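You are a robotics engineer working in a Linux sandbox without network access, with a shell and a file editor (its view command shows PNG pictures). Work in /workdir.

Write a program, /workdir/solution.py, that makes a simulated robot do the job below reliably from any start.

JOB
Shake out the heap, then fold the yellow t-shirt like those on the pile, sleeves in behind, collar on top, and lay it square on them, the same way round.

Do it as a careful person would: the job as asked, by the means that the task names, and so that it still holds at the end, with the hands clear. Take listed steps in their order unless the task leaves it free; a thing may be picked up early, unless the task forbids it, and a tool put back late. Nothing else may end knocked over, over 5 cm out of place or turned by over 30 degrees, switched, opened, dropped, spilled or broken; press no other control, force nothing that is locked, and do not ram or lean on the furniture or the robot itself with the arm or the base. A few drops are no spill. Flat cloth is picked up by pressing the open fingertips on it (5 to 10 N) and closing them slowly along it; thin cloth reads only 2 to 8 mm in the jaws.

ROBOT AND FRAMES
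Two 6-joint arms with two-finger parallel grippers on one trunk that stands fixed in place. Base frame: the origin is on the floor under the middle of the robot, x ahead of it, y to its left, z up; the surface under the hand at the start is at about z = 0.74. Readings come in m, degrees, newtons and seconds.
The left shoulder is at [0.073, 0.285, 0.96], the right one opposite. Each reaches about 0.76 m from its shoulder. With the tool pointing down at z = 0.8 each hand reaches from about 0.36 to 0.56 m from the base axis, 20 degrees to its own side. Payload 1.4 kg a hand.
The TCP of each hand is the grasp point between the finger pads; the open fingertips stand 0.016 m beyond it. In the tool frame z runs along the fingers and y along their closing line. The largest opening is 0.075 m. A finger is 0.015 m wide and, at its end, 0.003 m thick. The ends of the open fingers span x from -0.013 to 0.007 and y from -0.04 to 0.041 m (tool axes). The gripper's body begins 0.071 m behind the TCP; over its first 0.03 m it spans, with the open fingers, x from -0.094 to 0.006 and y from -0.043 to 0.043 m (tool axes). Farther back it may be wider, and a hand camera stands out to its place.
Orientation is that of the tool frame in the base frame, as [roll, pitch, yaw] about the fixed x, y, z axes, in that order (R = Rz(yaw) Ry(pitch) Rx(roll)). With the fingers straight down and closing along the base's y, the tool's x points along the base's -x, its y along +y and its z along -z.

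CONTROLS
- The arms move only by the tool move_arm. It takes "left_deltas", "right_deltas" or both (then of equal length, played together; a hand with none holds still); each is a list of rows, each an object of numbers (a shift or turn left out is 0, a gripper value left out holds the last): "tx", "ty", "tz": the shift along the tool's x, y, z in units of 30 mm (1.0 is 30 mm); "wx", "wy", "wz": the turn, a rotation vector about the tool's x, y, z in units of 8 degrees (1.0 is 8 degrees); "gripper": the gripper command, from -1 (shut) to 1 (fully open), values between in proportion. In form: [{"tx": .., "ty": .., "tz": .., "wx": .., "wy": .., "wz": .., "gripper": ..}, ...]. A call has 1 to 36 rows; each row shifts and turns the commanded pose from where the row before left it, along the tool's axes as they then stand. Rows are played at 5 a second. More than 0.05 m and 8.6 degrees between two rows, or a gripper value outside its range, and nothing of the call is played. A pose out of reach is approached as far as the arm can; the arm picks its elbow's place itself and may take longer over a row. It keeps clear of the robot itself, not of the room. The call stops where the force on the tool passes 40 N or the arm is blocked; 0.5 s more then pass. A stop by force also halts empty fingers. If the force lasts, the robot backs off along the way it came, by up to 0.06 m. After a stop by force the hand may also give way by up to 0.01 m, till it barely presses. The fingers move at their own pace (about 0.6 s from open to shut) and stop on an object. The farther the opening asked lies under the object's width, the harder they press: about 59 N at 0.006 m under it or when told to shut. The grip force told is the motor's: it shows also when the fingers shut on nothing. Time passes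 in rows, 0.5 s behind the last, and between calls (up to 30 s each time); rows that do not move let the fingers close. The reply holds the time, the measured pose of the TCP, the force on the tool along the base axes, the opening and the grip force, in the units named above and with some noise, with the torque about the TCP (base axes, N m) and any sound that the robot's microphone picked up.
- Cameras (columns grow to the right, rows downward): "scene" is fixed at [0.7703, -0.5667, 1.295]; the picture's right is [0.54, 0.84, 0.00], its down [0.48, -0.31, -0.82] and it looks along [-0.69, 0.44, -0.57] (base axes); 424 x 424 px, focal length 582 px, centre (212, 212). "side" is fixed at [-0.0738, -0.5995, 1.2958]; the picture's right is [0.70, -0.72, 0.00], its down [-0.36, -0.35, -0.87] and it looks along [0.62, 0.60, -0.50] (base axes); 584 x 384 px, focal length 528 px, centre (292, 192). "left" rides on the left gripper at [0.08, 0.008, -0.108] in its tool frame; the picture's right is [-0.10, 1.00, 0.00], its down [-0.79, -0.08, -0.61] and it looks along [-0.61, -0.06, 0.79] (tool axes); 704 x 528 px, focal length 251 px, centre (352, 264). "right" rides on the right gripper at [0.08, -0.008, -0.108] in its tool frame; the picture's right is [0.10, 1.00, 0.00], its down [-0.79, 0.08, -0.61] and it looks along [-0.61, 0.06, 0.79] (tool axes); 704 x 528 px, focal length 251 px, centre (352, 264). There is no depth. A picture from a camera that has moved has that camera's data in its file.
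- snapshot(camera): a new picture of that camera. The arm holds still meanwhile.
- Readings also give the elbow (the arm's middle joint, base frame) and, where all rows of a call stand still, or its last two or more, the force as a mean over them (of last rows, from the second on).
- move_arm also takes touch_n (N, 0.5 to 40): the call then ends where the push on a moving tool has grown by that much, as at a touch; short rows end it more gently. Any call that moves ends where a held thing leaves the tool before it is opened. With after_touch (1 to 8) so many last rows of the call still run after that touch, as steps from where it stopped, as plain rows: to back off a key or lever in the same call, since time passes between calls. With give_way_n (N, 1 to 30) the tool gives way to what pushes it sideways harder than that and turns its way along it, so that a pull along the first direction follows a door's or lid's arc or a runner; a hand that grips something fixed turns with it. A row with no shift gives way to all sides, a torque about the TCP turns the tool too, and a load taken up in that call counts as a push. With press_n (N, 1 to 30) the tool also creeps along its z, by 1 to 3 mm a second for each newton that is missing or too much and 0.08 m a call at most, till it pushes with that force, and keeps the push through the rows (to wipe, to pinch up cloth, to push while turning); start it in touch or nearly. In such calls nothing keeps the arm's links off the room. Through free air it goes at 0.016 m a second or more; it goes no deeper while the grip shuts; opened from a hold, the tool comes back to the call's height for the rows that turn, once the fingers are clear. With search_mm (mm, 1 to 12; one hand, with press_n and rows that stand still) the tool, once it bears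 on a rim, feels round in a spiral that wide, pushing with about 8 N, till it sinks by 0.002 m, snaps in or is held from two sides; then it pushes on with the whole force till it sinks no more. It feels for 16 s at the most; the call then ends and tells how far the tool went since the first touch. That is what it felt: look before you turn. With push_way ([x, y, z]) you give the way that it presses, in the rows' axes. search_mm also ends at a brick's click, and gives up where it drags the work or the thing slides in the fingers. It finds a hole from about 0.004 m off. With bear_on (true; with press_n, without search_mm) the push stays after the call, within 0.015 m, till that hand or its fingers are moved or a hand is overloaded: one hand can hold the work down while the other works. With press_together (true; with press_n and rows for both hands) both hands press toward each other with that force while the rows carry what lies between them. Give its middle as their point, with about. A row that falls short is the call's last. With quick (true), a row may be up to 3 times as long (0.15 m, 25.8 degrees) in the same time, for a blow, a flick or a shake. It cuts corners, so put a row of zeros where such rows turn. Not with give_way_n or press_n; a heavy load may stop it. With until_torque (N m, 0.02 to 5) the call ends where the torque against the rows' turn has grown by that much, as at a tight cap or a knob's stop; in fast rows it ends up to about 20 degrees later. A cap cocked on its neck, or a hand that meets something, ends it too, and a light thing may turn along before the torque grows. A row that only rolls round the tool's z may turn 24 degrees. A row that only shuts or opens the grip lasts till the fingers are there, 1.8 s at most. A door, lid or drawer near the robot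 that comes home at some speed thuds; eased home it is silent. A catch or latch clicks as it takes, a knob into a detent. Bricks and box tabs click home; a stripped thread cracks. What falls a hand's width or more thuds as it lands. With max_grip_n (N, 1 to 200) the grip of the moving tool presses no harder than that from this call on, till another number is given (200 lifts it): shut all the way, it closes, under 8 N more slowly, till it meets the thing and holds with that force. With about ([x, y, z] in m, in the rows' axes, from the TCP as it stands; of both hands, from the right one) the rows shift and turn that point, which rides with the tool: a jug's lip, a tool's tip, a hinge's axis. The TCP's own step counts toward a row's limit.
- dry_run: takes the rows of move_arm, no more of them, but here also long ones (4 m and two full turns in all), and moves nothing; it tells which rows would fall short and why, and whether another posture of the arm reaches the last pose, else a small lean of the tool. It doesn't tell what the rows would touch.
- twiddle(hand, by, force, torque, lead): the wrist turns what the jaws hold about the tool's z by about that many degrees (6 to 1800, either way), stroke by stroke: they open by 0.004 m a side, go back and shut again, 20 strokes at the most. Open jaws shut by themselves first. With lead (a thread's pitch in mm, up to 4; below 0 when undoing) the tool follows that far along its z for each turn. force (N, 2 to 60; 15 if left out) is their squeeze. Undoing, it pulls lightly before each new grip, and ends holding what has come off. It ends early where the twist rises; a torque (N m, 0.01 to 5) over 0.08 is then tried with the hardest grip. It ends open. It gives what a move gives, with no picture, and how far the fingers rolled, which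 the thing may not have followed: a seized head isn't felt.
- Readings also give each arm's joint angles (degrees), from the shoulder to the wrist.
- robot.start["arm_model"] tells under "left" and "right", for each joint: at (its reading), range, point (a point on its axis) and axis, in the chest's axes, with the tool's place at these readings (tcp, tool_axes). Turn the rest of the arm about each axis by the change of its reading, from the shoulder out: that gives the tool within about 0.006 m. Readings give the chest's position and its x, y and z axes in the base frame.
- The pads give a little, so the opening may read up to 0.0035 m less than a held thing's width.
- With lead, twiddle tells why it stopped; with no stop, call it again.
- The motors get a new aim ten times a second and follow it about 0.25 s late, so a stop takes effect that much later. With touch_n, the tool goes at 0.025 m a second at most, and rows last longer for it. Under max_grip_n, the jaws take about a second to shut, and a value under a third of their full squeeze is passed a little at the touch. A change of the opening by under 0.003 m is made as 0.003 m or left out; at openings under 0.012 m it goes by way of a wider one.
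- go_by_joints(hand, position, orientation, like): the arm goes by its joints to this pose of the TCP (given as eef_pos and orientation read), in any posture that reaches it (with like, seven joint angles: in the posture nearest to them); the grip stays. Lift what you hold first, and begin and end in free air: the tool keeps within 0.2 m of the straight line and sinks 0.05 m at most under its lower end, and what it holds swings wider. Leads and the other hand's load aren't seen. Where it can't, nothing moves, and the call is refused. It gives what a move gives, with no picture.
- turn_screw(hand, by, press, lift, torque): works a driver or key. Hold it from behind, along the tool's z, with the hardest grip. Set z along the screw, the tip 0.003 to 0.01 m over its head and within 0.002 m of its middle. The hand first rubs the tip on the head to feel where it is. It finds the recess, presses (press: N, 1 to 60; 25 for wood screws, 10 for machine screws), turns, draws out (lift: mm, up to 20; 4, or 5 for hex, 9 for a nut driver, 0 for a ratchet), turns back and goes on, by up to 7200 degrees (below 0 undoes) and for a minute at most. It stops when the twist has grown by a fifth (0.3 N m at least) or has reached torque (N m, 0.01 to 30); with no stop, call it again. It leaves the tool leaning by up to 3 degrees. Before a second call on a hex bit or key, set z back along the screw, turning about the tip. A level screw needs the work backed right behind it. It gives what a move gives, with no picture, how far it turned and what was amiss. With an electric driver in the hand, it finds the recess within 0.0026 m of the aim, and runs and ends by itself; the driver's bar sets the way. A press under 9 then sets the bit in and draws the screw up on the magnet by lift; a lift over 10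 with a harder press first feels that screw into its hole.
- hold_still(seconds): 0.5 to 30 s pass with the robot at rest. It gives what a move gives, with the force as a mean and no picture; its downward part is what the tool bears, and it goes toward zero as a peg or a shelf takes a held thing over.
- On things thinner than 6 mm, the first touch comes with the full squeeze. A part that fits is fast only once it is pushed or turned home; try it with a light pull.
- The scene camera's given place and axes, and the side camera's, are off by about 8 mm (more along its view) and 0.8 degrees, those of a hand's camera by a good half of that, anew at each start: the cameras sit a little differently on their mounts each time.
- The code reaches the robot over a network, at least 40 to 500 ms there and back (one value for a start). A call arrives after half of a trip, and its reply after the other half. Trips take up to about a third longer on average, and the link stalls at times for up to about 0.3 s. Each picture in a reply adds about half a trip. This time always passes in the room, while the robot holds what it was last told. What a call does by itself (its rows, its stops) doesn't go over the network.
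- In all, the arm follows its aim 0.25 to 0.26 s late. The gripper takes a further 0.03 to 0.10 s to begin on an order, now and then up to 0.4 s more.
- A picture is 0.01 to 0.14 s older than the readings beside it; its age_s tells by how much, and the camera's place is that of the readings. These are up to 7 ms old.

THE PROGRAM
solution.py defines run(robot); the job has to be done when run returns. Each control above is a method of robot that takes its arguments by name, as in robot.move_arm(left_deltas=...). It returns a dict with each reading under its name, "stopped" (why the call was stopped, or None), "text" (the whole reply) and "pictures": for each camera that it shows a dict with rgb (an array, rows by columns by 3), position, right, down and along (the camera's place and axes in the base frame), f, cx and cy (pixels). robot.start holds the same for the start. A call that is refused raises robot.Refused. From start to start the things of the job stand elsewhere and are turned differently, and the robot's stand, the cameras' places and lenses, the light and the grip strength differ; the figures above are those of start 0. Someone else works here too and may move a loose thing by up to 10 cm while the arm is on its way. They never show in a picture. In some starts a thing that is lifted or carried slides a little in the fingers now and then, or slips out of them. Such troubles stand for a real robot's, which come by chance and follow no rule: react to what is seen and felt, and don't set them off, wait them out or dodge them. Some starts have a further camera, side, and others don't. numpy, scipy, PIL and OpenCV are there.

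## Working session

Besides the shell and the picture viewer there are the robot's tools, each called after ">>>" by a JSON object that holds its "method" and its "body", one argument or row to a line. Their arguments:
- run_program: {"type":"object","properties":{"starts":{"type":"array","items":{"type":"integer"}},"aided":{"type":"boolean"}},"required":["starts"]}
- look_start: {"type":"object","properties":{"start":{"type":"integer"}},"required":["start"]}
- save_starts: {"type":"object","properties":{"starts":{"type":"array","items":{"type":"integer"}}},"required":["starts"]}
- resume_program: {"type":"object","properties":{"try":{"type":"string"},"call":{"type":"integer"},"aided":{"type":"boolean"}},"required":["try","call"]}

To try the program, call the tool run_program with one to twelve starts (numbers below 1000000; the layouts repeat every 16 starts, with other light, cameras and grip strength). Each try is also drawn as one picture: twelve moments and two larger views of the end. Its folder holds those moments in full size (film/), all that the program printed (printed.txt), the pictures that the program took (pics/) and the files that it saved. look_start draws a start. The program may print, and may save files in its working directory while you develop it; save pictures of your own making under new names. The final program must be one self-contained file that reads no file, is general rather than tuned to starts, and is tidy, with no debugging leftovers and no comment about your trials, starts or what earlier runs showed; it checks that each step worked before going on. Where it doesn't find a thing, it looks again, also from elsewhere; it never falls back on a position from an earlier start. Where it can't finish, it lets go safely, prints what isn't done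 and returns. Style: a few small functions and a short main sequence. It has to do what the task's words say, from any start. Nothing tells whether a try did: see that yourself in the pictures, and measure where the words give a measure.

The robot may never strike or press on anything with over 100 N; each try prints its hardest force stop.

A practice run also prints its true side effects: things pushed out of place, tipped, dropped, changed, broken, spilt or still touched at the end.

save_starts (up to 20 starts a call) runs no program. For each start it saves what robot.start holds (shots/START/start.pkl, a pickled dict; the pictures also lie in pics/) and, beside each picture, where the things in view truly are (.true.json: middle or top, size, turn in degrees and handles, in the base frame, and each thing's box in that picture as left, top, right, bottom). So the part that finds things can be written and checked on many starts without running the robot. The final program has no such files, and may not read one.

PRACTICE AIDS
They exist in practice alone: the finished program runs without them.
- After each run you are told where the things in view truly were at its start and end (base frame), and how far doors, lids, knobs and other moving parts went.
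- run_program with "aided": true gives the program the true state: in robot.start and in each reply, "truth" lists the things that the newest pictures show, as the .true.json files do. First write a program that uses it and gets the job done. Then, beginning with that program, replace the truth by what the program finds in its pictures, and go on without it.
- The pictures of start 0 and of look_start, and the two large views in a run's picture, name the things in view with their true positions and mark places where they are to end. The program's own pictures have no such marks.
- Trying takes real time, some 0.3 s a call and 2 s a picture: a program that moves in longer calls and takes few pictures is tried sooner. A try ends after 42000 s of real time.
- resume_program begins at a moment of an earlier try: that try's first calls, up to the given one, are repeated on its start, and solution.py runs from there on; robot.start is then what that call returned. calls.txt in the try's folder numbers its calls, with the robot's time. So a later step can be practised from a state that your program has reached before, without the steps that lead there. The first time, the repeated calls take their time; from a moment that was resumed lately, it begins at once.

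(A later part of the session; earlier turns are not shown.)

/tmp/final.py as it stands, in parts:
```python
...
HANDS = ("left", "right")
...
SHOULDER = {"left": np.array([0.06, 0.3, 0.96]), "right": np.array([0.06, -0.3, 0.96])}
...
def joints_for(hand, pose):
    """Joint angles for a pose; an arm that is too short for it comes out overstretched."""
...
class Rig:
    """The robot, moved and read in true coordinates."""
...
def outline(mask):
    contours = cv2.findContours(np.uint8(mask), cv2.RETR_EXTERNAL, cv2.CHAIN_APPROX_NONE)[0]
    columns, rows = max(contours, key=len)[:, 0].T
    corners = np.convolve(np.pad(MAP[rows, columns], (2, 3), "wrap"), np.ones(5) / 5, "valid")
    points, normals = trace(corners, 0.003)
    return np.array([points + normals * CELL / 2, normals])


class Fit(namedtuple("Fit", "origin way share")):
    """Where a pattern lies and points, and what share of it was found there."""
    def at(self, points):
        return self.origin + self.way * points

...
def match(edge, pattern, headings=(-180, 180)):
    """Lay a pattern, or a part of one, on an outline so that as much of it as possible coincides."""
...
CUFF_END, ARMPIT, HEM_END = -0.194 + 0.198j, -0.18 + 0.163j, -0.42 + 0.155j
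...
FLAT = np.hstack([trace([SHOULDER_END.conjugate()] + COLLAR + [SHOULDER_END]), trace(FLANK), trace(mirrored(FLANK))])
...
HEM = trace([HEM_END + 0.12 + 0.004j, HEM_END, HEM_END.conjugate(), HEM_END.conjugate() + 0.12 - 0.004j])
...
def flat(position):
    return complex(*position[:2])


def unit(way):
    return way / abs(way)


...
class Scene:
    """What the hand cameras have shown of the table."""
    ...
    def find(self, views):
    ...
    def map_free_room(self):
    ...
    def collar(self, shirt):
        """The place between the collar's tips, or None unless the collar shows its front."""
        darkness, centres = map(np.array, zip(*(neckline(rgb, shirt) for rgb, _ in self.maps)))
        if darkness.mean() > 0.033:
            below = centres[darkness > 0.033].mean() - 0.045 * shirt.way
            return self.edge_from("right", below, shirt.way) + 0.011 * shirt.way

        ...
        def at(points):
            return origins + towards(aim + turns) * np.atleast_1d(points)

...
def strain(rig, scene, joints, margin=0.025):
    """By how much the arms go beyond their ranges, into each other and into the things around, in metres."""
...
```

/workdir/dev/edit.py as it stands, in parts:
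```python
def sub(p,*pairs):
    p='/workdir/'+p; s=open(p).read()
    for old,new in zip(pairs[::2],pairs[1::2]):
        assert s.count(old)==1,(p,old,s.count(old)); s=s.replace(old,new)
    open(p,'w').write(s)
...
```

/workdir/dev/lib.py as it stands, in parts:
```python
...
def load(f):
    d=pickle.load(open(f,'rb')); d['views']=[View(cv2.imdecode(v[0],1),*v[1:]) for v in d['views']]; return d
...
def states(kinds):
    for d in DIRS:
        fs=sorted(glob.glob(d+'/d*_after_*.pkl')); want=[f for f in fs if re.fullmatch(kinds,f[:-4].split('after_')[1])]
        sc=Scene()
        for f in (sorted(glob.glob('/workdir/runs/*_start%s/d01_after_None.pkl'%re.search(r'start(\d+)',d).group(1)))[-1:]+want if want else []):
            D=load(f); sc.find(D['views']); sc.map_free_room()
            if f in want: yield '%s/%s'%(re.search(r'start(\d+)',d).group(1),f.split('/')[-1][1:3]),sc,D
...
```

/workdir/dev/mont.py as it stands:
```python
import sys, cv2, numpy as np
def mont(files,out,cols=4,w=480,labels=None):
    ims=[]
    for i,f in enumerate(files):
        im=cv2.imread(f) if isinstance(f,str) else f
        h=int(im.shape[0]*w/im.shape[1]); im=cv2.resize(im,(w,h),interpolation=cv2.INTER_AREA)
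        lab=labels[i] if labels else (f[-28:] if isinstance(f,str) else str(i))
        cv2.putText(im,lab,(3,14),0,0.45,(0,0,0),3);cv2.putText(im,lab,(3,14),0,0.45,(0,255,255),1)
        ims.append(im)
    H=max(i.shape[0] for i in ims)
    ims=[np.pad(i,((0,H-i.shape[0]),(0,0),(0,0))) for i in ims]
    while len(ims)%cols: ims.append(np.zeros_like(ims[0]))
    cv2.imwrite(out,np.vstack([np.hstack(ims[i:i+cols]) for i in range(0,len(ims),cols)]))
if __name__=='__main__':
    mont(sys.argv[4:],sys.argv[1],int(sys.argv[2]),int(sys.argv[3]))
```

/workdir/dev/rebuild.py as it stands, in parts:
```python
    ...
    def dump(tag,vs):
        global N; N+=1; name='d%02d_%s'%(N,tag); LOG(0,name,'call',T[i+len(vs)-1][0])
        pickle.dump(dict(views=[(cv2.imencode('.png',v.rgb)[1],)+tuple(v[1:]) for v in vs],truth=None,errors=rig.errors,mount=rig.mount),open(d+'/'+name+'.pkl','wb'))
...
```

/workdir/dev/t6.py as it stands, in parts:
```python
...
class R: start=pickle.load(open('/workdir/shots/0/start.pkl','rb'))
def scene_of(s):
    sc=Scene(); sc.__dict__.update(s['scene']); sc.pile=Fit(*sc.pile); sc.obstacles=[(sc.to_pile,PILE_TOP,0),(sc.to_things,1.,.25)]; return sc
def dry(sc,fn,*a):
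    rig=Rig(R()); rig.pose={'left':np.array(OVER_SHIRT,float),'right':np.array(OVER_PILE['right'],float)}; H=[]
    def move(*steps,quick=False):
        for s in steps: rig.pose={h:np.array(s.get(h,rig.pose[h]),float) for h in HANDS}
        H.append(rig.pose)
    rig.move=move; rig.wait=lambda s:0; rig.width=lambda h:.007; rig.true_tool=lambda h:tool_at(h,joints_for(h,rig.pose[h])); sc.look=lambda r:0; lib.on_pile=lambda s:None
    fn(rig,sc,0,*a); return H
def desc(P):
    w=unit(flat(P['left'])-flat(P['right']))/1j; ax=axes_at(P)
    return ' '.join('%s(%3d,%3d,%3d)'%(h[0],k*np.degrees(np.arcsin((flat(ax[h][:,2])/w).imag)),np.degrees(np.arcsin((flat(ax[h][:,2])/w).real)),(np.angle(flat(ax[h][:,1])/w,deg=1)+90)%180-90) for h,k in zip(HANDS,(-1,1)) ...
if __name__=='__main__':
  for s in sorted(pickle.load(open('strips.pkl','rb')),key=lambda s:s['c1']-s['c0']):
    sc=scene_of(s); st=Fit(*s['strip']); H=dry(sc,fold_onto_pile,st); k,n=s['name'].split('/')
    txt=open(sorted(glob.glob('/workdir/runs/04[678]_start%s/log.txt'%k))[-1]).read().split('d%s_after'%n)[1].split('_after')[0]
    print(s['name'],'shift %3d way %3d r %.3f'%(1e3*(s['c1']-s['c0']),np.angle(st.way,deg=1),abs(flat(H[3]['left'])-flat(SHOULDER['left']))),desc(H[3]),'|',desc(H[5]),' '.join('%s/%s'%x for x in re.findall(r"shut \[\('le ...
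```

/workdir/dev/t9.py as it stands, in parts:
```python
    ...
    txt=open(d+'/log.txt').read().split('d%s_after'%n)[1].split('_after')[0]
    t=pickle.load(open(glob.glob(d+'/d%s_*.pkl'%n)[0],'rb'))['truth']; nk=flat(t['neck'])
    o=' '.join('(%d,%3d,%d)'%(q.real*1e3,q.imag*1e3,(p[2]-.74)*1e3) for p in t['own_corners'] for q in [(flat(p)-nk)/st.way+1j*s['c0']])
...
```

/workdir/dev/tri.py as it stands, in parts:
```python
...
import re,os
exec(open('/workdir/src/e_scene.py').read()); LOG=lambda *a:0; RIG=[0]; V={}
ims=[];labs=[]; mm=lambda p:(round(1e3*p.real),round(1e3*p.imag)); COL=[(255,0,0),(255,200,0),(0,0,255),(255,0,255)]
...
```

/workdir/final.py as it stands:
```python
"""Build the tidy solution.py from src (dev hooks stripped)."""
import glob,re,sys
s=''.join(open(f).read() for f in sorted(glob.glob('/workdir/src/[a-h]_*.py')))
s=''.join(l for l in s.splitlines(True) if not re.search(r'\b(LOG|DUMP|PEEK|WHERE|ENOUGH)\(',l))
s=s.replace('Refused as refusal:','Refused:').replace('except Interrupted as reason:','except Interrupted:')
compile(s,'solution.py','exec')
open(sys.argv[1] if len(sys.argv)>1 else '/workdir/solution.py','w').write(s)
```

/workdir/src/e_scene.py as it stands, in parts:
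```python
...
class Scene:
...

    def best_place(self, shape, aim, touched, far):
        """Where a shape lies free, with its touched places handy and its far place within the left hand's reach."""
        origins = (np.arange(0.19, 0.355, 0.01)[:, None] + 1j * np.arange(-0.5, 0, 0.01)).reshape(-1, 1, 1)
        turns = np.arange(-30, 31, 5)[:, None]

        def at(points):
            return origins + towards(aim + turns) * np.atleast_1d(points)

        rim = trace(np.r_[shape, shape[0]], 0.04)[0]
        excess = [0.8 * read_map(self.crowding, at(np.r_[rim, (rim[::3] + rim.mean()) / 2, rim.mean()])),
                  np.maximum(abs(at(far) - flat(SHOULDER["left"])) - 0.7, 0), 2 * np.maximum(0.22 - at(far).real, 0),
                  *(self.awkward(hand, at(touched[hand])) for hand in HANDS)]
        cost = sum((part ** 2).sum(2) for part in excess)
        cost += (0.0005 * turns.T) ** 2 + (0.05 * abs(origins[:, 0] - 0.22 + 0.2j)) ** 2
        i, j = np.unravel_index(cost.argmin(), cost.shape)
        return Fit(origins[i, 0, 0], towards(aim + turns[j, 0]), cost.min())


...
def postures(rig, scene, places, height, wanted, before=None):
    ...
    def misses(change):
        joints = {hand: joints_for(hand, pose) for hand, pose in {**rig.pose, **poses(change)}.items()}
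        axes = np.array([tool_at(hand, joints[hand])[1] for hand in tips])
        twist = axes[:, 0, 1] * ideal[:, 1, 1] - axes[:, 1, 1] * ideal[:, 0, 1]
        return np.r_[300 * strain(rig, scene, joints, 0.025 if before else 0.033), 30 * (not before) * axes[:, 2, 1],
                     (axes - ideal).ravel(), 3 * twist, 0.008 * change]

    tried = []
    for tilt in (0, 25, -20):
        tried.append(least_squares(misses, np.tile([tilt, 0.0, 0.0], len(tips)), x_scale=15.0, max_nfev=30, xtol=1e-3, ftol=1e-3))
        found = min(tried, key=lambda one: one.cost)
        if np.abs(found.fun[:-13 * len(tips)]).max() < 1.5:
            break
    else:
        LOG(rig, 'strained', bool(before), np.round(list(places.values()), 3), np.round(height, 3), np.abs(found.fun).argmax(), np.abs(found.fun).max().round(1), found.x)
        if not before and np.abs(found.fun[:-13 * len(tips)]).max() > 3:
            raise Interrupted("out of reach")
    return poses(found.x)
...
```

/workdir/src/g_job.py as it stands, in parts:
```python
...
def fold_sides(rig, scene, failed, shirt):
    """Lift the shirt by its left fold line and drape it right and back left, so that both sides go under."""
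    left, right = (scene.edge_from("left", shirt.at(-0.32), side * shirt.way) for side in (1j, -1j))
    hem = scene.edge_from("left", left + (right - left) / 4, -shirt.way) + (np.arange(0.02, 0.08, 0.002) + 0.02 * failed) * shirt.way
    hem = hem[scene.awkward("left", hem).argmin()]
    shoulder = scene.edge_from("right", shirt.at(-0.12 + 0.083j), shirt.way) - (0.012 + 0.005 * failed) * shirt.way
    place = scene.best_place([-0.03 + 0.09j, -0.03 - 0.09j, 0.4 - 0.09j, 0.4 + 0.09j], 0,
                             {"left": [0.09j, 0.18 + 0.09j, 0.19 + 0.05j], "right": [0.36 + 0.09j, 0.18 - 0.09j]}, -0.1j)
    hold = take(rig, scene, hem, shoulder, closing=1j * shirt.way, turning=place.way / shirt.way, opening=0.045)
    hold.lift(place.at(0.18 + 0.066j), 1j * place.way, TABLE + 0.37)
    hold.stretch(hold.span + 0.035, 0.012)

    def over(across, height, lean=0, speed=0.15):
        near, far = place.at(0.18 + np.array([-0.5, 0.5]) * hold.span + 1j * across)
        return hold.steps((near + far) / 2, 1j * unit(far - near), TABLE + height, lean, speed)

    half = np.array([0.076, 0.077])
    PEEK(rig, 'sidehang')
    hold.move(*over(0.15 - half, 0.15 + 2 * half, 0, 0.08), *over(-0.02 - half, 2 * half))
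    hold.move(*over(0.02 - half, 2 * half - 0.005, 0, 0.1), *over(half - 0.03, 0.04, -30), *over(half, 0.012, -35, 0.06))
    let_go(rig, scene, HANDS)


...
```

```bash
cd /workdir; d=$(ls -d runs/*_start78 | tail -1); echo $d; cat $d/log.txt | cut -c1-230; cd dev; python3 bias.py $(basename $d | cut -c1-3)
```

```text
runs/056_start78
 231.1   912 {'steps': 2}
 231.1   912 d01_after_start call 8 open 0.82 own [[0.209, -0.159, 0.742], [0.245, -0.424, 0.744], [0.563, -0.364, 0.761], [0.508, -0.089, 0.741]] neck [0.622, -0.308, 0.742] top 0.772
 231.1   912 area 0.119 whole 0.79 0 near 0.82 5 far 0.39 1 top 0.66 -3 other 0.72 25 stray 0.195
 231.1   913 neckline [0.077 0.057 0.069]
 238.8   922 pressed {'left': ((10.1), 1.2, [0.233, -0.222, 0.74, 2.397, -22.5, 94.963]), 'right': ((3.4), 0.7, [0.595, -0.212, 0.74, 19.787, -2.703, -7.526])}
 239.7   929 level {'left': ((-0.5), 5.5), 'right': ((0.2), 4.6)}
 248.8  1015 shut [('left', 0.0036), ('right', 0.0039)]
 254.2  1088 stretch 0.375 0.37 1.6
 255.1  1100 stretch 0.387 0.378 1.8
 256.1  1113 stretch 0.399 0.385 2.8
 260.5  1166 strained True [0.201-0.159j 0.599-0.158j] [0.766 0.766] 274 3.2 [-2.47   1.009 -0.433  3.641  7.723 12.758]
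 260.5  1167 strained True [0.201-0.151j 0.599-0.151j] [0.759 0.759] 274 5.5 [-0. -0.  0. -0. -0. -0.]
 260.5  1167 strained True [0.201-0.144j 0.599-0.143j] [0.752 0.752] 274 7.2 [ -4.398   1.905   0.195  -2.769 -14.921 -12.406]
 281.8  1282 d02_after_sides call 24 open 0.46 own [[0.193, -0.185, 0.741], [0.216, -0.237, 0.742], [0.515, -0.17, 0.743], [0.526, -0.234, 0.751]] neck [0.611, -0.216, 0.742] top 0.769
 281.8  1282 area 0.065 whole 0.40 -1 near 0.47 4 far 0.92 2 top 0.50 -94 other 0.50 100 stray 0.016
 281.8  1282 neckline [0.071 0.071 0.054]
 281.8  1282 collar (0.21449999999999994-0.004999999999999974j) skew 0.0037999999999999952
 291.6  1309 pressed {'left': ((12.1), 2.1, [0.402, -0.158, 0.74, 25.434, -19.011, -34.406]), 'right': ((10.0), 6.0, [0.402, -0.264, 0.74, -7.506, 38.586, 101.933])}
 292.5  1326 level {'left': ((0.1), 6.8), 'right': ((0.1), 4.7)}
 303.8  1527 shut [('left', 0.0063), ('right', 0.0063)]
 333.8  1758 neck 0.077 (-0.01-0.012j)
 333.8  1758 d03_after_pile call 38 open 0.25 own [[0.436, 0.043, 0.801], [0.428, -0.019, 0.789], [0.4, 0.048, 0.792], [0.387, -0.023, 0.799]] neck [0.453, -0.012, 0.783] top 0.819
 333.8  1758 neck 0.077 (-0.01-0.012j)
 333.8  1758 pile stray 0.011 uncovered 0.0000 out 0.006 -0.009851916187128235 [-0.005 -0.007 -0.004 -0.002]
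 333.8  1758 None
78/02 strip way   2 at (0.40,-0.21) stray 16 collar  -6 83/-69 82/-76 85/-75 86/-72 85/-70 | pile way -16 at (0.47,0.00) collar -11 mid  -2
```

```bash
cd /workdir; python3 final.py; cd dev; cat > t12.py <<'E'
"""dry op A and op C in all recorded flats: worst strain"""
from t6 import *
import lib
if not os.path.exists('flats.pkl'):
    out=[]
    for s in pickle.load(open('strips.pkl','rb')):
        k,n=s['flat'].split('/'); d=sorted(glob.glob('/workdir/runs/04[678]_start%s'%k))[-1]; sc=Scene()
        for f in (d+'/d01_after_None.pkl',glob.glob(d+'/d02_*.pkl')[0],glob.glob(d+'/d%s_*.pkl'%n)[0]):
            D=load(f)
            if len(D['views'])==3: sc.find(D['views']); sc.map_free_room()
        e=outline(sc.shirt); whole,hem=(match(e,p,(-54,55)) for p in (FLAT,HEM)); col=sc.collar(whole) or sc.collar(hem)
        S={k:(np.float32(v) if getattr(v,'dtype',0)==np.float64 else tuple(v) if k=='pile' else v) for k,v in sc.__dict__.items() if k not in('views','maps','obstacles')}
        out.append(dict(name=s['flat'],scene=S,fit=(col,unit(col-hem.at(HEM_END.real)),1)))
    pickle.dump(out,open('flats.pkl','wb'))
for s in sorted(pickle.load(open('flats.pkl','rb')),key=lambda s:int(s['name'][:2])%16):
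    sc=scene_of(s); bp=sc.best_place; P=[]; o=''
    for old in (1,0):
        def best(shape,aim,t,far):
            P.append(bp(shape,-10,{"left":[.09j,.18+.09j],"right":t["right"]},far) if old else bp(shape,aim,t,far)); return P[-1]
        sc.best_place=best; H=dry(sc,fold_sides,Fit(*s['fit'])); rig=Rig(R())
        e=strain(rig,sc,{h:joints_for(h,H[-2][h]) for h in HANDS}); p=P[-1]
        o+=' | %3d y %.2f r %.3f strain %2d #%d left %s'%(np.round(np.angle(p.way,deg=1)),p.origin.imag,abs(p.at(.18+.053j)-flat(SHOULDER['left'])),1e3*e.max(),e.argmax(),H[-2]['left'][3:].round())
    print(s['name'],o)
E
python3 t12.py
```

```text
64/09  | -10 y -0.20 r 0.603 strain  0 #262 left [ 11. -33.  51.] |   0 y -0.20 r 0.562 strain  1 #262 left [ 13. -26.  69.]
80/07  | -10 y -0.19 r 0.608 strain  4 #274 left [  9. -26.  56.] |   0 y -0.20 r 0.580 strain  0 #262 left [ 13. -29.  70.]
65/20  |   0 y -0.19 r 0.554 strain  1 #262 left [ 11. -25.  66.] |   0 y -0.19 r 0.554 strain  1 #262 left [ 11. -25.  66.]
81/04  |   0 y -0.14 r 0.515 strain  1 #262 left [  7. -27.  57.] |   0 y -0.14 r 0.515 strain  1 #262 left [  7. -27.  57.]
66/05  |  -5 y -0.25 r 0.623 strain 12 #274 left [ 20. -31.  94.] |   0 y -0.24 r 0.594 strain  9 #274 left [ 21. -31.  84.]
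82/07  |  -5 y -0.23 r 0.607 strain  1 #262 left [ 10. -13.  87.] |   5 y -0.26 r 0.600 strain  1 #257 left [ 18. -28.  95.]
67/06  | -10 y -0.20 r 0.603 strain  0 #262 left [  7. -32.  48.] |   0 y -0.20 r 0.562 strain  1 #262 left [ 10. -31.  62.]
83/09  | -10 y -0.20 r 0.603 strain  0 #262 left [  7. -34.  47.] |   0 y -0.20 r 0.562 strain  1 #262 left [ 10. -31.  63.]
52/05  |  -5 y -0.22 r 0.599 strain 10 #274 left [ 15. -33.  71.] |   0 y -0.22 r 0.578 strain  8 #274 left [ 12. -32.  79.]
84/05  |  -5 y -0.21 r 0.591 strain  1 #262 left [ 10. -14.  81.] |   0 y -0.22 r 0.578 strain 11 #274 left [ 12. -32.  81.]
53/20  |   0 y -0.22 r 0.578 strain  1 #262 left [  9. -27.  62.] |   0 y -0.22 r 0.578 strain  1 #262 left [  9. -27.  62.]
69/17  |   0 y -0.24 r 0.594 strain  1 #262 left [ 12. -27.  72.] |   0 y -0.24 r 0.594 strain  1 #262 left [ 12. -27.  72.]
85/15  |   0 y -0.26 r 0.610 strain  1 #256 left [ 13. -31.  79.] |   0 y -0.25 r 0.602 strain  1 #256 left [ 14. -31.  78.]
85/25  | -25 y -0.14 r 0.606 strain  0 #262 left [ 11. -21.  44.] | -25 y -0.14 r 0.606 strain  0 #262 left [ 11. -21.  44.]
54/05  |  -5 y -0.20 r 0.583 strain  1 #262 left [  7. -32.  54.] |   0 y -0.20 r 0.562 strain  1 #262 left [ 10. -30.  62.]
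70/05  |  -5 y -0.21 r 0.591 strain  0 #262 left [  8. -35.  50.] |   0 y -0.20 r 0.562 strain  1 #262 left [ 12. -27.  62.]
86/05  |  -5 y -0.21 r 0.591 strain  1 #262 left [ 11. -22.  60.] |   0 y -0.20 r 0.562 strain  1 #262 left [ 11. -29.  62.]
55/06  |   0 y -0.27 r 0.619 strain  0 #262 left [ 15. -31.  81.] |   0 y -0.25 r 0.602 strain  0 #262 left [ 14. -31.  79.]
71/06  |   0 y -0.28 r 0.627 strain  0 #256 left [ 15. -30.  83.] |   0 y -0.25 r 0.602 strain  1 #281 left [ 16. -30.  81.]
87/05  |  -5 y -0.25 r 0.623 strain  1 #262 left [ 13. -25.  71.] |   0 y -0.25 r 0.602 strain  1 #262 left [ 13. -27.  75.]
56/17  |   0 y -0.24 r 0.594 strain  1 #262 left [ 12. -26.  64.] |   0 y -0.24 r 0.594 strain  1 #262 left [ 12. -26.  64.]
72/19  |   0 y -0.28 r 0.627 strain  1 #281 left [ 15. -30.  89.] |   0 y -0.25 r 0.602 strain  1 #257 left [ 14. -30.  87.]
73/08  |   0 y -0.22 r 0.578 strain  1 #262 left [ 11. -24.  65.] |   0 y -0.22 r 0.578 strain  1 #262 left [ 11. -24.  65.]
74/14  | -10 y -0.19 r 0.595 strain  0 #262 left [  7. -28.  51.] |   0 y -0.20 r 0.562 strain  1 #262 left [ 10. -32.  63.]
75/05  | -10 y -0.20 r 0.603 strain  0 #262 left [  7. -31.  48.] |   0 y -0.21 r 0.570 strain  1 #262 left [ 11. -31.  63.]
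60/08  |   0 y -0.24 r 0.594 strain  1 #262 left [ 13. -27.  73.] |   0 y -0.24 r 0.594 strain  1 #262 left [ 13. -27.  73.]
76/04  |   0 y -0.27 r 0.619 strain  0 #262 left [ 16. -30.  82.] |   0 y -0.25 r 0.602 strain  0 #262 left [ 14. -31.  80.]
76/14  |   0 y -0.25 r 0.602 strain  1 #256 left [ 13. -31.  74.] |   0 y -0.25 r 0.602 strain  1 #256 left [ 13. -31.  74.]
77/06  |   0 y -0.14 r 0.515 strain  1 #262 left [  7. -28.  59.] |   0 y -0.14 r 0.515 strain  1 #262 left [  7. -28.  59.]
78/04  | -10 y -0.20 r 0.603 strain  1 #262 left [  9. -14.  84.] |   0 y -0.22 r 0.578 strain  1 #257 left [  4. -15.  93.]
78/13  | -10 y -0.20 r 0.603 strain  1 #262 left [ 10. -13.  83.] |   0 y -0.22 r 0.578 strain 20 #274 left [ 10. -32.  90.]
79/13  |   0 y -0.27 r 0.619 strain  0 #256 left [ 15. -31.  80.] |   0 y -0.26 r 0.610 strain  2 #281 left [ 16. -31.  79.]
79/33  |   0 y -0.25 r 0.602 strain  1 #262 left [ 13. -27.  72.] |   0 y -0.25 r 0.602 strain  1 #262 left [ 13. -27.  72.]
```

View /workdir/dev/m1.png

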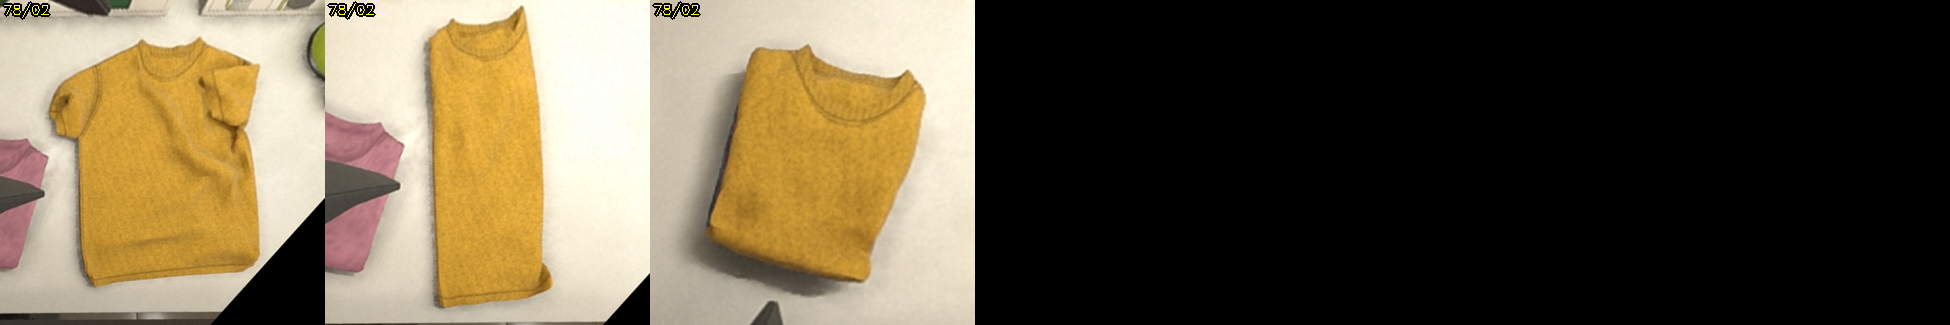

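```bash
cd /workdir; python3 - <<'E'
exec(open('dev/edit.py').read())
sub('src/e_scene.py',"""    for tilt in (0, 25, -20):
        tried.append(least_squares(misses, np.tile([tilt, 0.0, 0.0], len(tips)), x_scale=15.0,""","""    for guess in [np.tile([tilt, 0.0, 0.0], len(tips)) for tilt in (0, 25, -20)] + [(first * [0, -1, 0]).ravel()]:
        tried.append(least_squares(misses, guess, x_scale=15.0,""",
"def best_place(self, shape, aim, touched, far):","def best_place(self, shape, aim, touched, far, most_turn=30):",
"turns = np.arange(-30, 31, 5)[:, None]","turns = np.arange(-most_turn, most_turn + 1, 5)[:, None]")
sub('src/g_job.py','0.18 - 0.09j]}, -0.1j)','0.18 - 0.09j]}, -0.1j, 5)')
E
cd dev; sed -i 's/for old in (1,0)/for old in (0,)/' t12.py; cat >> t12.py <<'E'
    del sc.best_place; sc.collar=lambda s:None; st=Fit(P[-1].at(.18+.215),P[-1].way,1); sc.edge_from=lambda h,p,w:p+.08*w
    H=dry(sc,fold_onto_pile,st); print('       opC',desc(H[3]),'|',desc(H[5]),[int(1e3*strain(rig,sc,{h:joints_for(h,Q[h]) for h in HANDS}).max()) for Q in H[3:]])
E
python3 t12.py | paste - - | sed 's/  */ /g'
```

```text
Traceback (most recent call last):
  File "/workdir/dev/t12.py", line 20, in <module>
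    sc.best_place=best; H=dry(sc,fold_sides,Fit(*s['fit'])); rig=Rig(R())
                          ~~~^^^^^^^^^^^^^^^^^^^^^^^^^^^^^^
  File "/workdir/dev/t6.py", line 12, in dry
    fn(rig,sc,0,*a); return H
    ~~^^^^^^^^^^^^^
  File "/workdir/src/g_job.py", line 145, in fold_sides
    place = scene.best_place([-0.03 + 0.09j, -0.03 - 0.09j, 0.4 - 0.09j, 0.4 + 0.09j], 0,
TypeError: best() takes 4 positional arguments but 5 were given
```

```bash
cd /workdir/dev; sed -i 's/def best(shape,aim,t,far)/def best(shape,aim,t,far,m)/; s/else bp(shape,aim,t,far)/else bp(shape,aim,t,far,m)/' t12.py; python3 t12.py | paste - - | sed 's/  */ /g'
```

```text
64/09 | 0 y -0.20 r 0.562 strain 1 #262 left [ 13. -26. 69.]	 opC l( 31, 0, 1) r( 22, 0, 1) | l( 37, 0, 1) r( 27, 34, -4) [0, 0, 0, 0, 0]
80/07 | 0 y -0.20 r 0.580 strain 0 #262 left [ 13. -29. 70.]	 opC l( 31, 0, 1) r( 22, 0, 1) | l( 37, 1, 1) r( 31, 31, -4) [0, 0, 0, 0, 0]
65/20 | 0 y -0.19 r 0.554 strain 1 #262 left [ 11. -25. 66.]	 opC l( 34, 0, 1) r( 34, 0, 1) | l( 31, 16, 3) r( 40, 0, 1) [0, 0, 0, 1, 0]
81/04 | 0 y -0.14 r 0.515 strain 1 #262 left [ 7. -27. 57.]	 opC l( 31, 0, 1) r( 37, 0, 1) | l( 29, 15, 3) r( 43, 0, 1) [0, 0, 0, 1, 0]
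66/05 | 0 y -0.24 r 0.594 strain 1 #257 left [ 12. -21. 83.]	 opC l( 31, 0, 1) r( 37, 0, 1) | l( 37, 9, 2) r( 42, -3, 1) [0, 0, 0, 0, 0]
82/07 | 5 y -0.26 r 0.600 strain 1 #257 left [ 18. -28. 95.]	 opC l( 31, 0, 1) r( 37, 0, 1) | l( 36, 9, 2) r( 41, -6, 2) [0, 0, 0, 0, 0]
67/06 | 0 y -0.20 r 0.562 strain 1 #262 left [ 10. -31. 62.]	 opC l( 31, 0, 1) r( 37, 0, 1) | l( 37, 5, 2) r( 43, 0, 1) [0, 0, 0, 1, 0]
83/09 | 0 y -0.20 r 0.562 strain 1 #262 left [ 10. -31. 63.]	 opC l( 31, 0, 1) r( 37, 0, 1) | l( 37, 6, 2) r( 43, 0, 0) [0, 0, 0, 1, 0]
52/05 | 0 y -0.22 r 0.578 strain 1 #257 left [ 11. -18. 81.]	 opC l( 31, 0, 1) r( 37, 0, 1) | l( 38, 8, 2) r( 43, 0, 1) [0, 0, 0, 0, 0]
84/05 | 0 y -0.22 r 0.578 strain 1 #257 left [ 10. -17. 81.]	 opC l( 31, 0, 1) r( 37, 0, 1) | l( 37, 8, 2) r( 42, -3, 2) [0, 0, 0, 0, 0]
53/20 | 0 y -0.22 r 0.578 strain 1 #262 left [ 9. -27. 62.]	 opC l( 31, 0, 1) r( 37, 0, 1) | l( 37, 3, 1) r( 45, 1, 1) [0, 0, 0, 0, 0]
69/17 | 0 y -0.24 r 0.594 strain 1 #262 left [ 12. -27. 72.]	 opC l( 34, 0, 1) r( 34, 0, 1) | l( 40, 3, 2) r( 45, 0, 3) [0, 0, 0, 0, 0]
85/15 | 0 y -0.25 r 0.602 strain 1 #256 left [ 14. -31. 78.]	 opC l( 34, 0, 1) r( 34, 0, 1) | l( 40, 3, 2) r( 44, 1, 3) [0, 0, 0, 0, 0]
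85/25 | 0 y -0.26 r 0.610 strain 1 #256 left [ 14. -31. 81.]	 opC l( 32, 0, 1) r( 22, 0, 1) | l( 38, 3, 1) r( 34, -2, 6) [0, 0, 0, 0, 0]
54/05 | 0 y -0.20 r 0.562 strain 1 #262 left [ 10. -30. 62.]	 opC l( 31, 0, 1) r( 37, 0, 1) | l( 37, 4, 1) r( 43, 0, 1) [0, 0, 0, 0, 0]
70/05 | 0 y -0.20 r 0.562 strain 1 #262 left [ 12. -27. 62.]	 opC l( 31, 0, 1) r( 37, 0, 1) | l( 37, 4, 1) r( 43, 0, 1) [0, 0, 0, 1, 0]
86/05 | 0 y -0.20 r 0.562 strain 1 #262 left [ 11. -29. 62.]	 opC l( 31, 0, 1) r( 37, 0, 1) | l( 37, 5, 1) r( 43, 0, 0) [0, 0, 0, 0, 0]
55/06 | 0 y -0.25 r 0.602 strain 0 #262 left [ 14. -31. 79.]	 opC l( 31, 0, 1) r( 22, 0, 1) | l( 37, 0, 1) r( 30, 1, 1) [0, 0, 0, 1, 0]
71/06 | 0 y -0.25 r 0.602 strain 1 #281 left [ 16. -30. 81.]	 opC l( 31, 0, 1) r( 22, 0, 1) | l( 37, 1, 1) r( 24, 4, 2) [0, 0, 0, 1, 0]
87/05 | 0 y -0.25 r 0.602 strain 1 #262 left [ 13. -27. 75.]	 opC l( 31, 0, 1) r( 22, 0, 1) | l( 37, 0, 1) r( 30, 1, 1) [0, 0, 0, 1, 0]
56/17 | 0 y -0.24 r 0.594 strain 1 #262 left [ 12. -26. 64.]	 opC l( 31, 0, 1) r( 37, 0, 1) | l( 37, 3, 1) r( 43, 0, 0) [0, 0, 0, 1, 0]
72/19 | 0 y -0.25 r 0.602 strain 1 #257 left [ 14. -30. 87.]	 opC l( 32, 0, 1) r( 32, 0, 0) | l( 38, 3, 1) r( 38, 0, 0) [0, 0, 0, 1, 0]
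73/08 | 0 y -0.22 r 0.578 strain 1 #262 left [ 11. -24. 65.]	 opC l( 31, 0, 1) r( 22, 0, 1) | l( 37, 2, 2) r( 35, 31, -6) [0, 0, 0, 0, 0]
74/14 | 0 y -0.20 r 0.562 strain 1 #262 left [ 10. -32. 63.]	 opC l( 31, 0, 1) r( 22, 0, 1) | l( 37, 0, 1) r( 29, 28, -3) [0, 0, 0, 0, 0]
75/05 | 0 y -0.21 r 0.570 strain 1 #262 left [ 11. -31. 63.]	 opC l( 31, 0, 1) r( 37, 0, 1) | l( 38, 6, 2) r( 43, 0, 0) [0, 0, 0, 0, 0]
60/08 | 0 y -0.24 r 0.594 strain 1 #262 left [ 13. -27. 73.]	 opC l( 32, 0, 1) r( 32, 0, 0) | l( 38, 5, 1) r( 38, 0, 0) [0, 0, 0, 1, 0]
76/04 | 0 y -0.25 r 0.602 strain 0 #262 left [ 14. -31. 80.]	 opC l( 34, 0, 1) r( 34, 0, 1) | l( 39, 5, 2) r( 40, 0, 1) [0, 0, 0, 1, 0]
76/14 | 0 y -0.25 r 0.602 strain 1 #256 left [ 13. -31. 74.]	 opC l( 34, 0, 1) r( 34, 0, 1) | l( 40, 5, 2) r( 40, 0, 1) [0, 0, 0, 1, 0]
77/06 | 0 y -0.14 r 0.515 strain 1 #262 left [ 7. -28. 59.]	 opC l( 34, 0, 1) r( 34, 0, 1) | l( 40, 5, 1) r( 52, 9, -1) [0, 0, 0, 0, 0]
78/04 | 0 y -0.22 r 0.578 strain 1 #257 left [ 5. -15. 92.]	 opC l( 31, 0, 1) r( 37, 0, 1) | l( 38, 8, 2) r( 43, -1, 1) [0, 0, 0, 0, 0]
78/13 | 0 y -0.22 r 0.578 strain 1 #256 left [ 7. -19. 78.]	 opC l( 31, 0, 1) r( 37, 0, 1) | l( 37, 8, 3) r( 42, -4, 2) [0, 0, 0, 0, 0]
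79/13 | 0 y -0.26 r 0.610 strain 2 #281 left [ 16. -31. 79.]	 opC l( 34, 0, 1) r( 34, 0, 1) | l( 40, 4, 1) r( 40, 0, 1) [0, 0, 0, 1, 0]
79/33 | 0 y -0.25 r 0.602 strain 1 #262 left [ 13. -27. 72.]	 opC l( 34, 0, 1) r( 34, 0, 1) | l( 39, 6, 2) r( 40, 0, 1) [0, 0, 0, 1, 0]
```

```bash
cd /workdir; python3 final.py; cp solution.py dev/solution_057.py; rm -rf dev/src_057; cp -r src dev/src_057; wc -l solution.py; grep -n "V\.get\|LOG\|DUMP\|PEEK\|RIG\b\|open(\|truth" solution.py; grep -n "#" solution.py | grep -v -- "-----"; python3 - <<'E'
import ast,builtins,symtable
src=open('solution.py').read(); t=ast.parse(src)
ns={}; exec(src,ns)
used={n.id for n in ast.walk(t) if isinstance(n,ast.Name) and isinstance(n.ctx,ast.Load)}
def walk(tb):
    for s in tb.get_symbols():
        if s.is_global() and s.is_referenced() and s.get_name() not in ns and not hasattr(builtins,s.get_name()): print('undefined',s.get_name())
    for c in tb.get_children(): walk(c)
walk(symtable.symtable(src,'s','exec'))
print('unused',[k for k in ns if k not in used and not k.startswith('__')])
print(max(map(len,src.splitlines())))
E
diff dev/solution_048.py solution.py
```

```text
1177 solution.py
20:# A pose is [x, y, z, tilt, side, roll]: the point between the fingertips, the outward tilt
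21:# of the hand in the plane of its arm, and the angles of the last two joints.
114:        self.errors = {hand: np.zeros(12) for hand in HANDS}   # joint zeros, camera shift, camera turn
311:# Places on the table are complex numbers x + iy. Pictures are redrawn as maps of the table top,
312:# whose rows run along x and whose columns run along y.
430:# From between the collar's tips; real parts point away from the hem, imaginary parts to the left.
504:        self.collar_drift = -0.007   # how far to the left the collar is expected to swing in the last fold
582:# Each arm is covered with balls (x, y, z, radius) in the axes of its upper arm, forearm, wrist and tool.
733:    except Empty:   # loose folds that settle between the closing fingers can end the call early
859:# Each step is told how often it has just failed, and then pinches at a somewhat different place.
1062:PATIENCE, TIME_NEEDED = 3000, {take_off_pile: 1100, shake_out: 400}   # seconds for the whole job, and from these steps on
1132:    # Hung from the sleeve that is on the right when its front is up, the shirt comes to lie front up.
undefined part
unused ['run']
135
152c152
<         raise Interrupted(reason)
---
>         raise (Empty if "left the tool" in reason else Interrupted)(reason)
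197c197
<         if max(np.linalg.norm(self.read_tool(hand)[0] - self.command[hand][0]) for hand in HANDS) > 0.045:
---
>         if max(np.linalg.norm(self.read_tool(hand)[0] - self.command[hand][0]) for hand in HANDS) > 0.06:
446c446
< HALF_LENGTH, HALF_WIDTH = 0.215, 0.084
---
> HALF_LENGTH = 0.215
452c452
< STRIP = both_sides([-0.027 + 1j * HALF_WIDTH, -0.42 + 0.08j])
---
> STRIP = both_sides([-0.022 + 0.076j, -0.423 + 0.078j])
503a504
>         self.collar_drift = -0.007   # how far to the left the collar is expected to swing in the last fold
562c563
<     def best_place(self, shape, aim, touched, far):
---
>     def best_place(self, shape, aim, touched, far, most_turn=30):
565c566
<         turns = np.arange(-30, 31, 5)[:, None]
---
>         turns = np.arange(-most_turn, most_turn + 1, 5)[:, None]
651,652c652,653
<     for tilt in (0, 25, -20):
<         tried.append(least_squares(misses, np.tile([tilt, 0.0, 0.0], len(tips)), x_scale=15.0, max_nfev=30, xtol=1e-3, ftol=1e-3))
---
>     for guess in [np.tile([tilt, 0.0, 0.0], len(tips)) for tilt in (0, 25, -20)] + [(first * [0, -1, 0]).ravel()]:
>         tried.append(least_squares(misses, guess, x_scale=15.0, max_nfev=30, xtol=1e-3, ftol=1e-3))
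721,722c722,723
< def gather(rig, slides, opening, thickness):
<     """Close the pressed fingertips along the cloth; spread it out and try again if too few layers came with it."""
---
> def gather(rig, slides, opening):
>     """Close the pressed fingertips slowly along the cloth."""
729,733c730,734
<     for again in range(3):
<         rig.move(*map(closed_to, [0.035, opening] if again else []),
<                  *map(closed_to, np.linspace(opening, 0.013, round(opening / 0.01))), {**closed_to(0), "rows": 1}, {"rows": 2})
<         if min(map(rig.width, slides)) >= thickness:
<             return
---
>     shut = {**closed_to(0), "rows": 1}, {"rows": 2}
>     try:
>         rig.move(*map(closed_to, np.linspace(opening, 0.013, round(opening / 0.01))), *shut)
>     except Empty:   # loose folds that settle between the closing fingers can end the call early
>         rig.move(*shut)
736c737
< def pinch(rig, scene, places, closing=None, turning=1, opening=PINCH_OPENING, inward=0, lean=0, height=TABLE, thickness=0):
---
> def pinch(rig, scene, places, closing=None, turning=1, opening=PINCH_OPENING, inward=0, lean=0, height=TABLE):
750c751
<     gather(rig, {hand: shut[hand] - poses[hand] for hand in places}, opening, thickness)
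---
>     gather(rig, {hand: shut[hand] - poses[hand] for hand in places}, opening)
995,996c996,997
<     place = scene.best_place([-0.03 + 0.09j, -0.03 - 0.09j, 0.4 - 0.09j, 0.4 + 0.09j], -10,
<                              {"left": [0.09j, 0.18 + 0.09j], "right": [0.36 + 0.09j, 0.18 - 0.09j]}, -0.1j)
---
>     place = scene.best_place([-0.03 + 0.09j, -0.03 - 0.09j, 0.4 - 0.09j, 0.4 + 0.09j], 0,
>                              {"left": [0.09j, 0.18 + 0.09j, 0.19 + 0.05j], "right": [0.36 + 0.09j, 0.18 - 0.09j]}, -0.1j, 5)
1019a1021,1030
> def middle_grips(scene, strip, wider):
>     """Places near both edges of the strip's middle, set askew so that its collar will hang midway below them."""
>     left, right = (scene.edge_from(hand, strip.at(-HALF_LENGTH), side * strip.way) for hand, side in zip(HANDS, (1j, -1j)))
>     middle = (left + right) / 2
>     collar = ((scene.collar(strip) or strip.origin) - middle) / strip.way
>     skew = -0.1 * collar.imag - 0.2 * scene.collar_drift
>     aside = strip.way * (skew + 1j * (max(abs(left - right) / 2 - 0.03, 0.053) + wider))
>     return middle + aside, middle - aside
> 
> 
1023,1026c1034,1035
<     left, right = (scene.edge_from(hand, strip.at(-HALF_LENGTH), side * strip.way) for hand, side in zip(HANDS, (1j, -1j)))
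<     middle, aside = (left + right) / 2, 1j * strip.way * (max(abs(left - right) / 2 - 0.03, 0.053) + 0.005 * failed)
<     hold = take(rig, scene, middle + aside, middle - aside, closing=strip.way, turning=pile.way / strip.way,
<                 opening=opening, lean=32, thickness=0.0058)
---
>     hold = take(rig, scene, *middle_grips(scene, strip, 0.005 * failed), closing=strip.way, turning=pile.way / strip.way,
>                 opening=opening, lean=32)
1038c1047,1049
<     if on_pile(scene) is not None:
---
>     cloth = on_pile(scene)
>     if cloth is not None:
>         scene.collar_drift += 0.7 * (collar_offset(scene, cloth) or 0)
1060a1072,1078
> def collar_offset(scene, cloth):
>     """How far left of the folded shirt's middle its collar lies, or None unless the collar shows its front."""
>     darkness, centre = neckline(scene.at_height(PILE_TOP + 0.025), scene.pile)
>     if darkness > 0.037:
>         return ((centre - MAP[cloth].mean()) / scene.pile.way).imag
> 
> 
1067,1070c1085,1087
<     darkness, centre = neckline(scene.at_height(PILE_TOP + 0.025), scene.pile)
<     off_middle = abs(scene.pile.own(centre).imag - scene.pile.own(MAP[cloth].mean()).imag)
<     worst = max(abs(beyond).max(), abs(beyond.sum(0)).max(), off_middle, stray(outline(cloth), scene.pile, FOLDED) - 0.006)
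<     return worst < leeway and distance_to(body)[cloth].max() < 0.015 and area(uncovered) < 0.002 and darkness > 0.037
---
>     collar = collar_offset(scene, cloth)
>     worst = max(abs(beyond).max(), abs(beyond.sum(0)).max(), abs(collar or 0), stray(outline(cloth), scene.pile, FOLDED) - 0.006)
>     return collar is not None and worst < leeway and distance_to(body)[cloth].max() < 0.015 and area(uncovered) < 0.002
1097c1114
<     if stray(edge, strip, STRIP) < 0.035:
---
>     if stray(edge, strip, STRIP) < 0.03:
```

>>> {"method": "save_starts", "body": {
  "starts": [88,89,90,91,92,93,94,95,96,97,98,99]
}}

```text
shots/88: start.pkl, pics/000_scene.true.json, pics/000_right.true.json, pics/000_left.true.json, pics/000_side.true.json
shots/89: start.pkl, pics/000_scene.true.json, pics/000_right.true.json, pics/000_left.true.json, pics/000_side.true.json
shots/90: start.pkl, pics/000_scene.true.json, pics/000_right.true.json, pics/000_left.true.json, pics/000_side.true.json
shots/91: start.pkl, pics/000_scene.true.json, pics/000_right.true.json, pics/000_left.true.json, pics/000_side.true.json
shots/92: start.pkl, pics/000_scene.true.json, pics/000_right.true.json, pics/000_left.true.json, pics/000_side.true.json
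shots/93: start.pkl, pics/000_scene.true.json, pics/000_right.true.json, pics/000_left.true.json, pics/000_side.true.json
shots/94: start.pkl, pics/000_scene.true.json, pics/000_right.true.json, pics/000_left.true.json, pics/000_side.true.json
shots/95: start.pkl, pics/000_scene.true.json, pics/000_right.true.json, pics/000_left.true.json, pics/000_side.true.json
shots/96: start.pkl, pics/000_scene.true.json, pics/000_right.true.json, pics/000_left.true.json, pics/000_side.true.json
shots/97: start.pkl, pics/000_scene.true.json, pics/000_right.true.json, pics/000_left.true.json, pics/000_side.true.json
shots/98: start.pkl, pics/000_scene.true.json, pics/000_right.true.json, pics/000_left.true.json, pics/000_side.true.json
shots/99: start.pkl, pics/000_scene.true.json, pics/000_right.true.json, pics/000_left.true.json, pics/000_side.true.json
```

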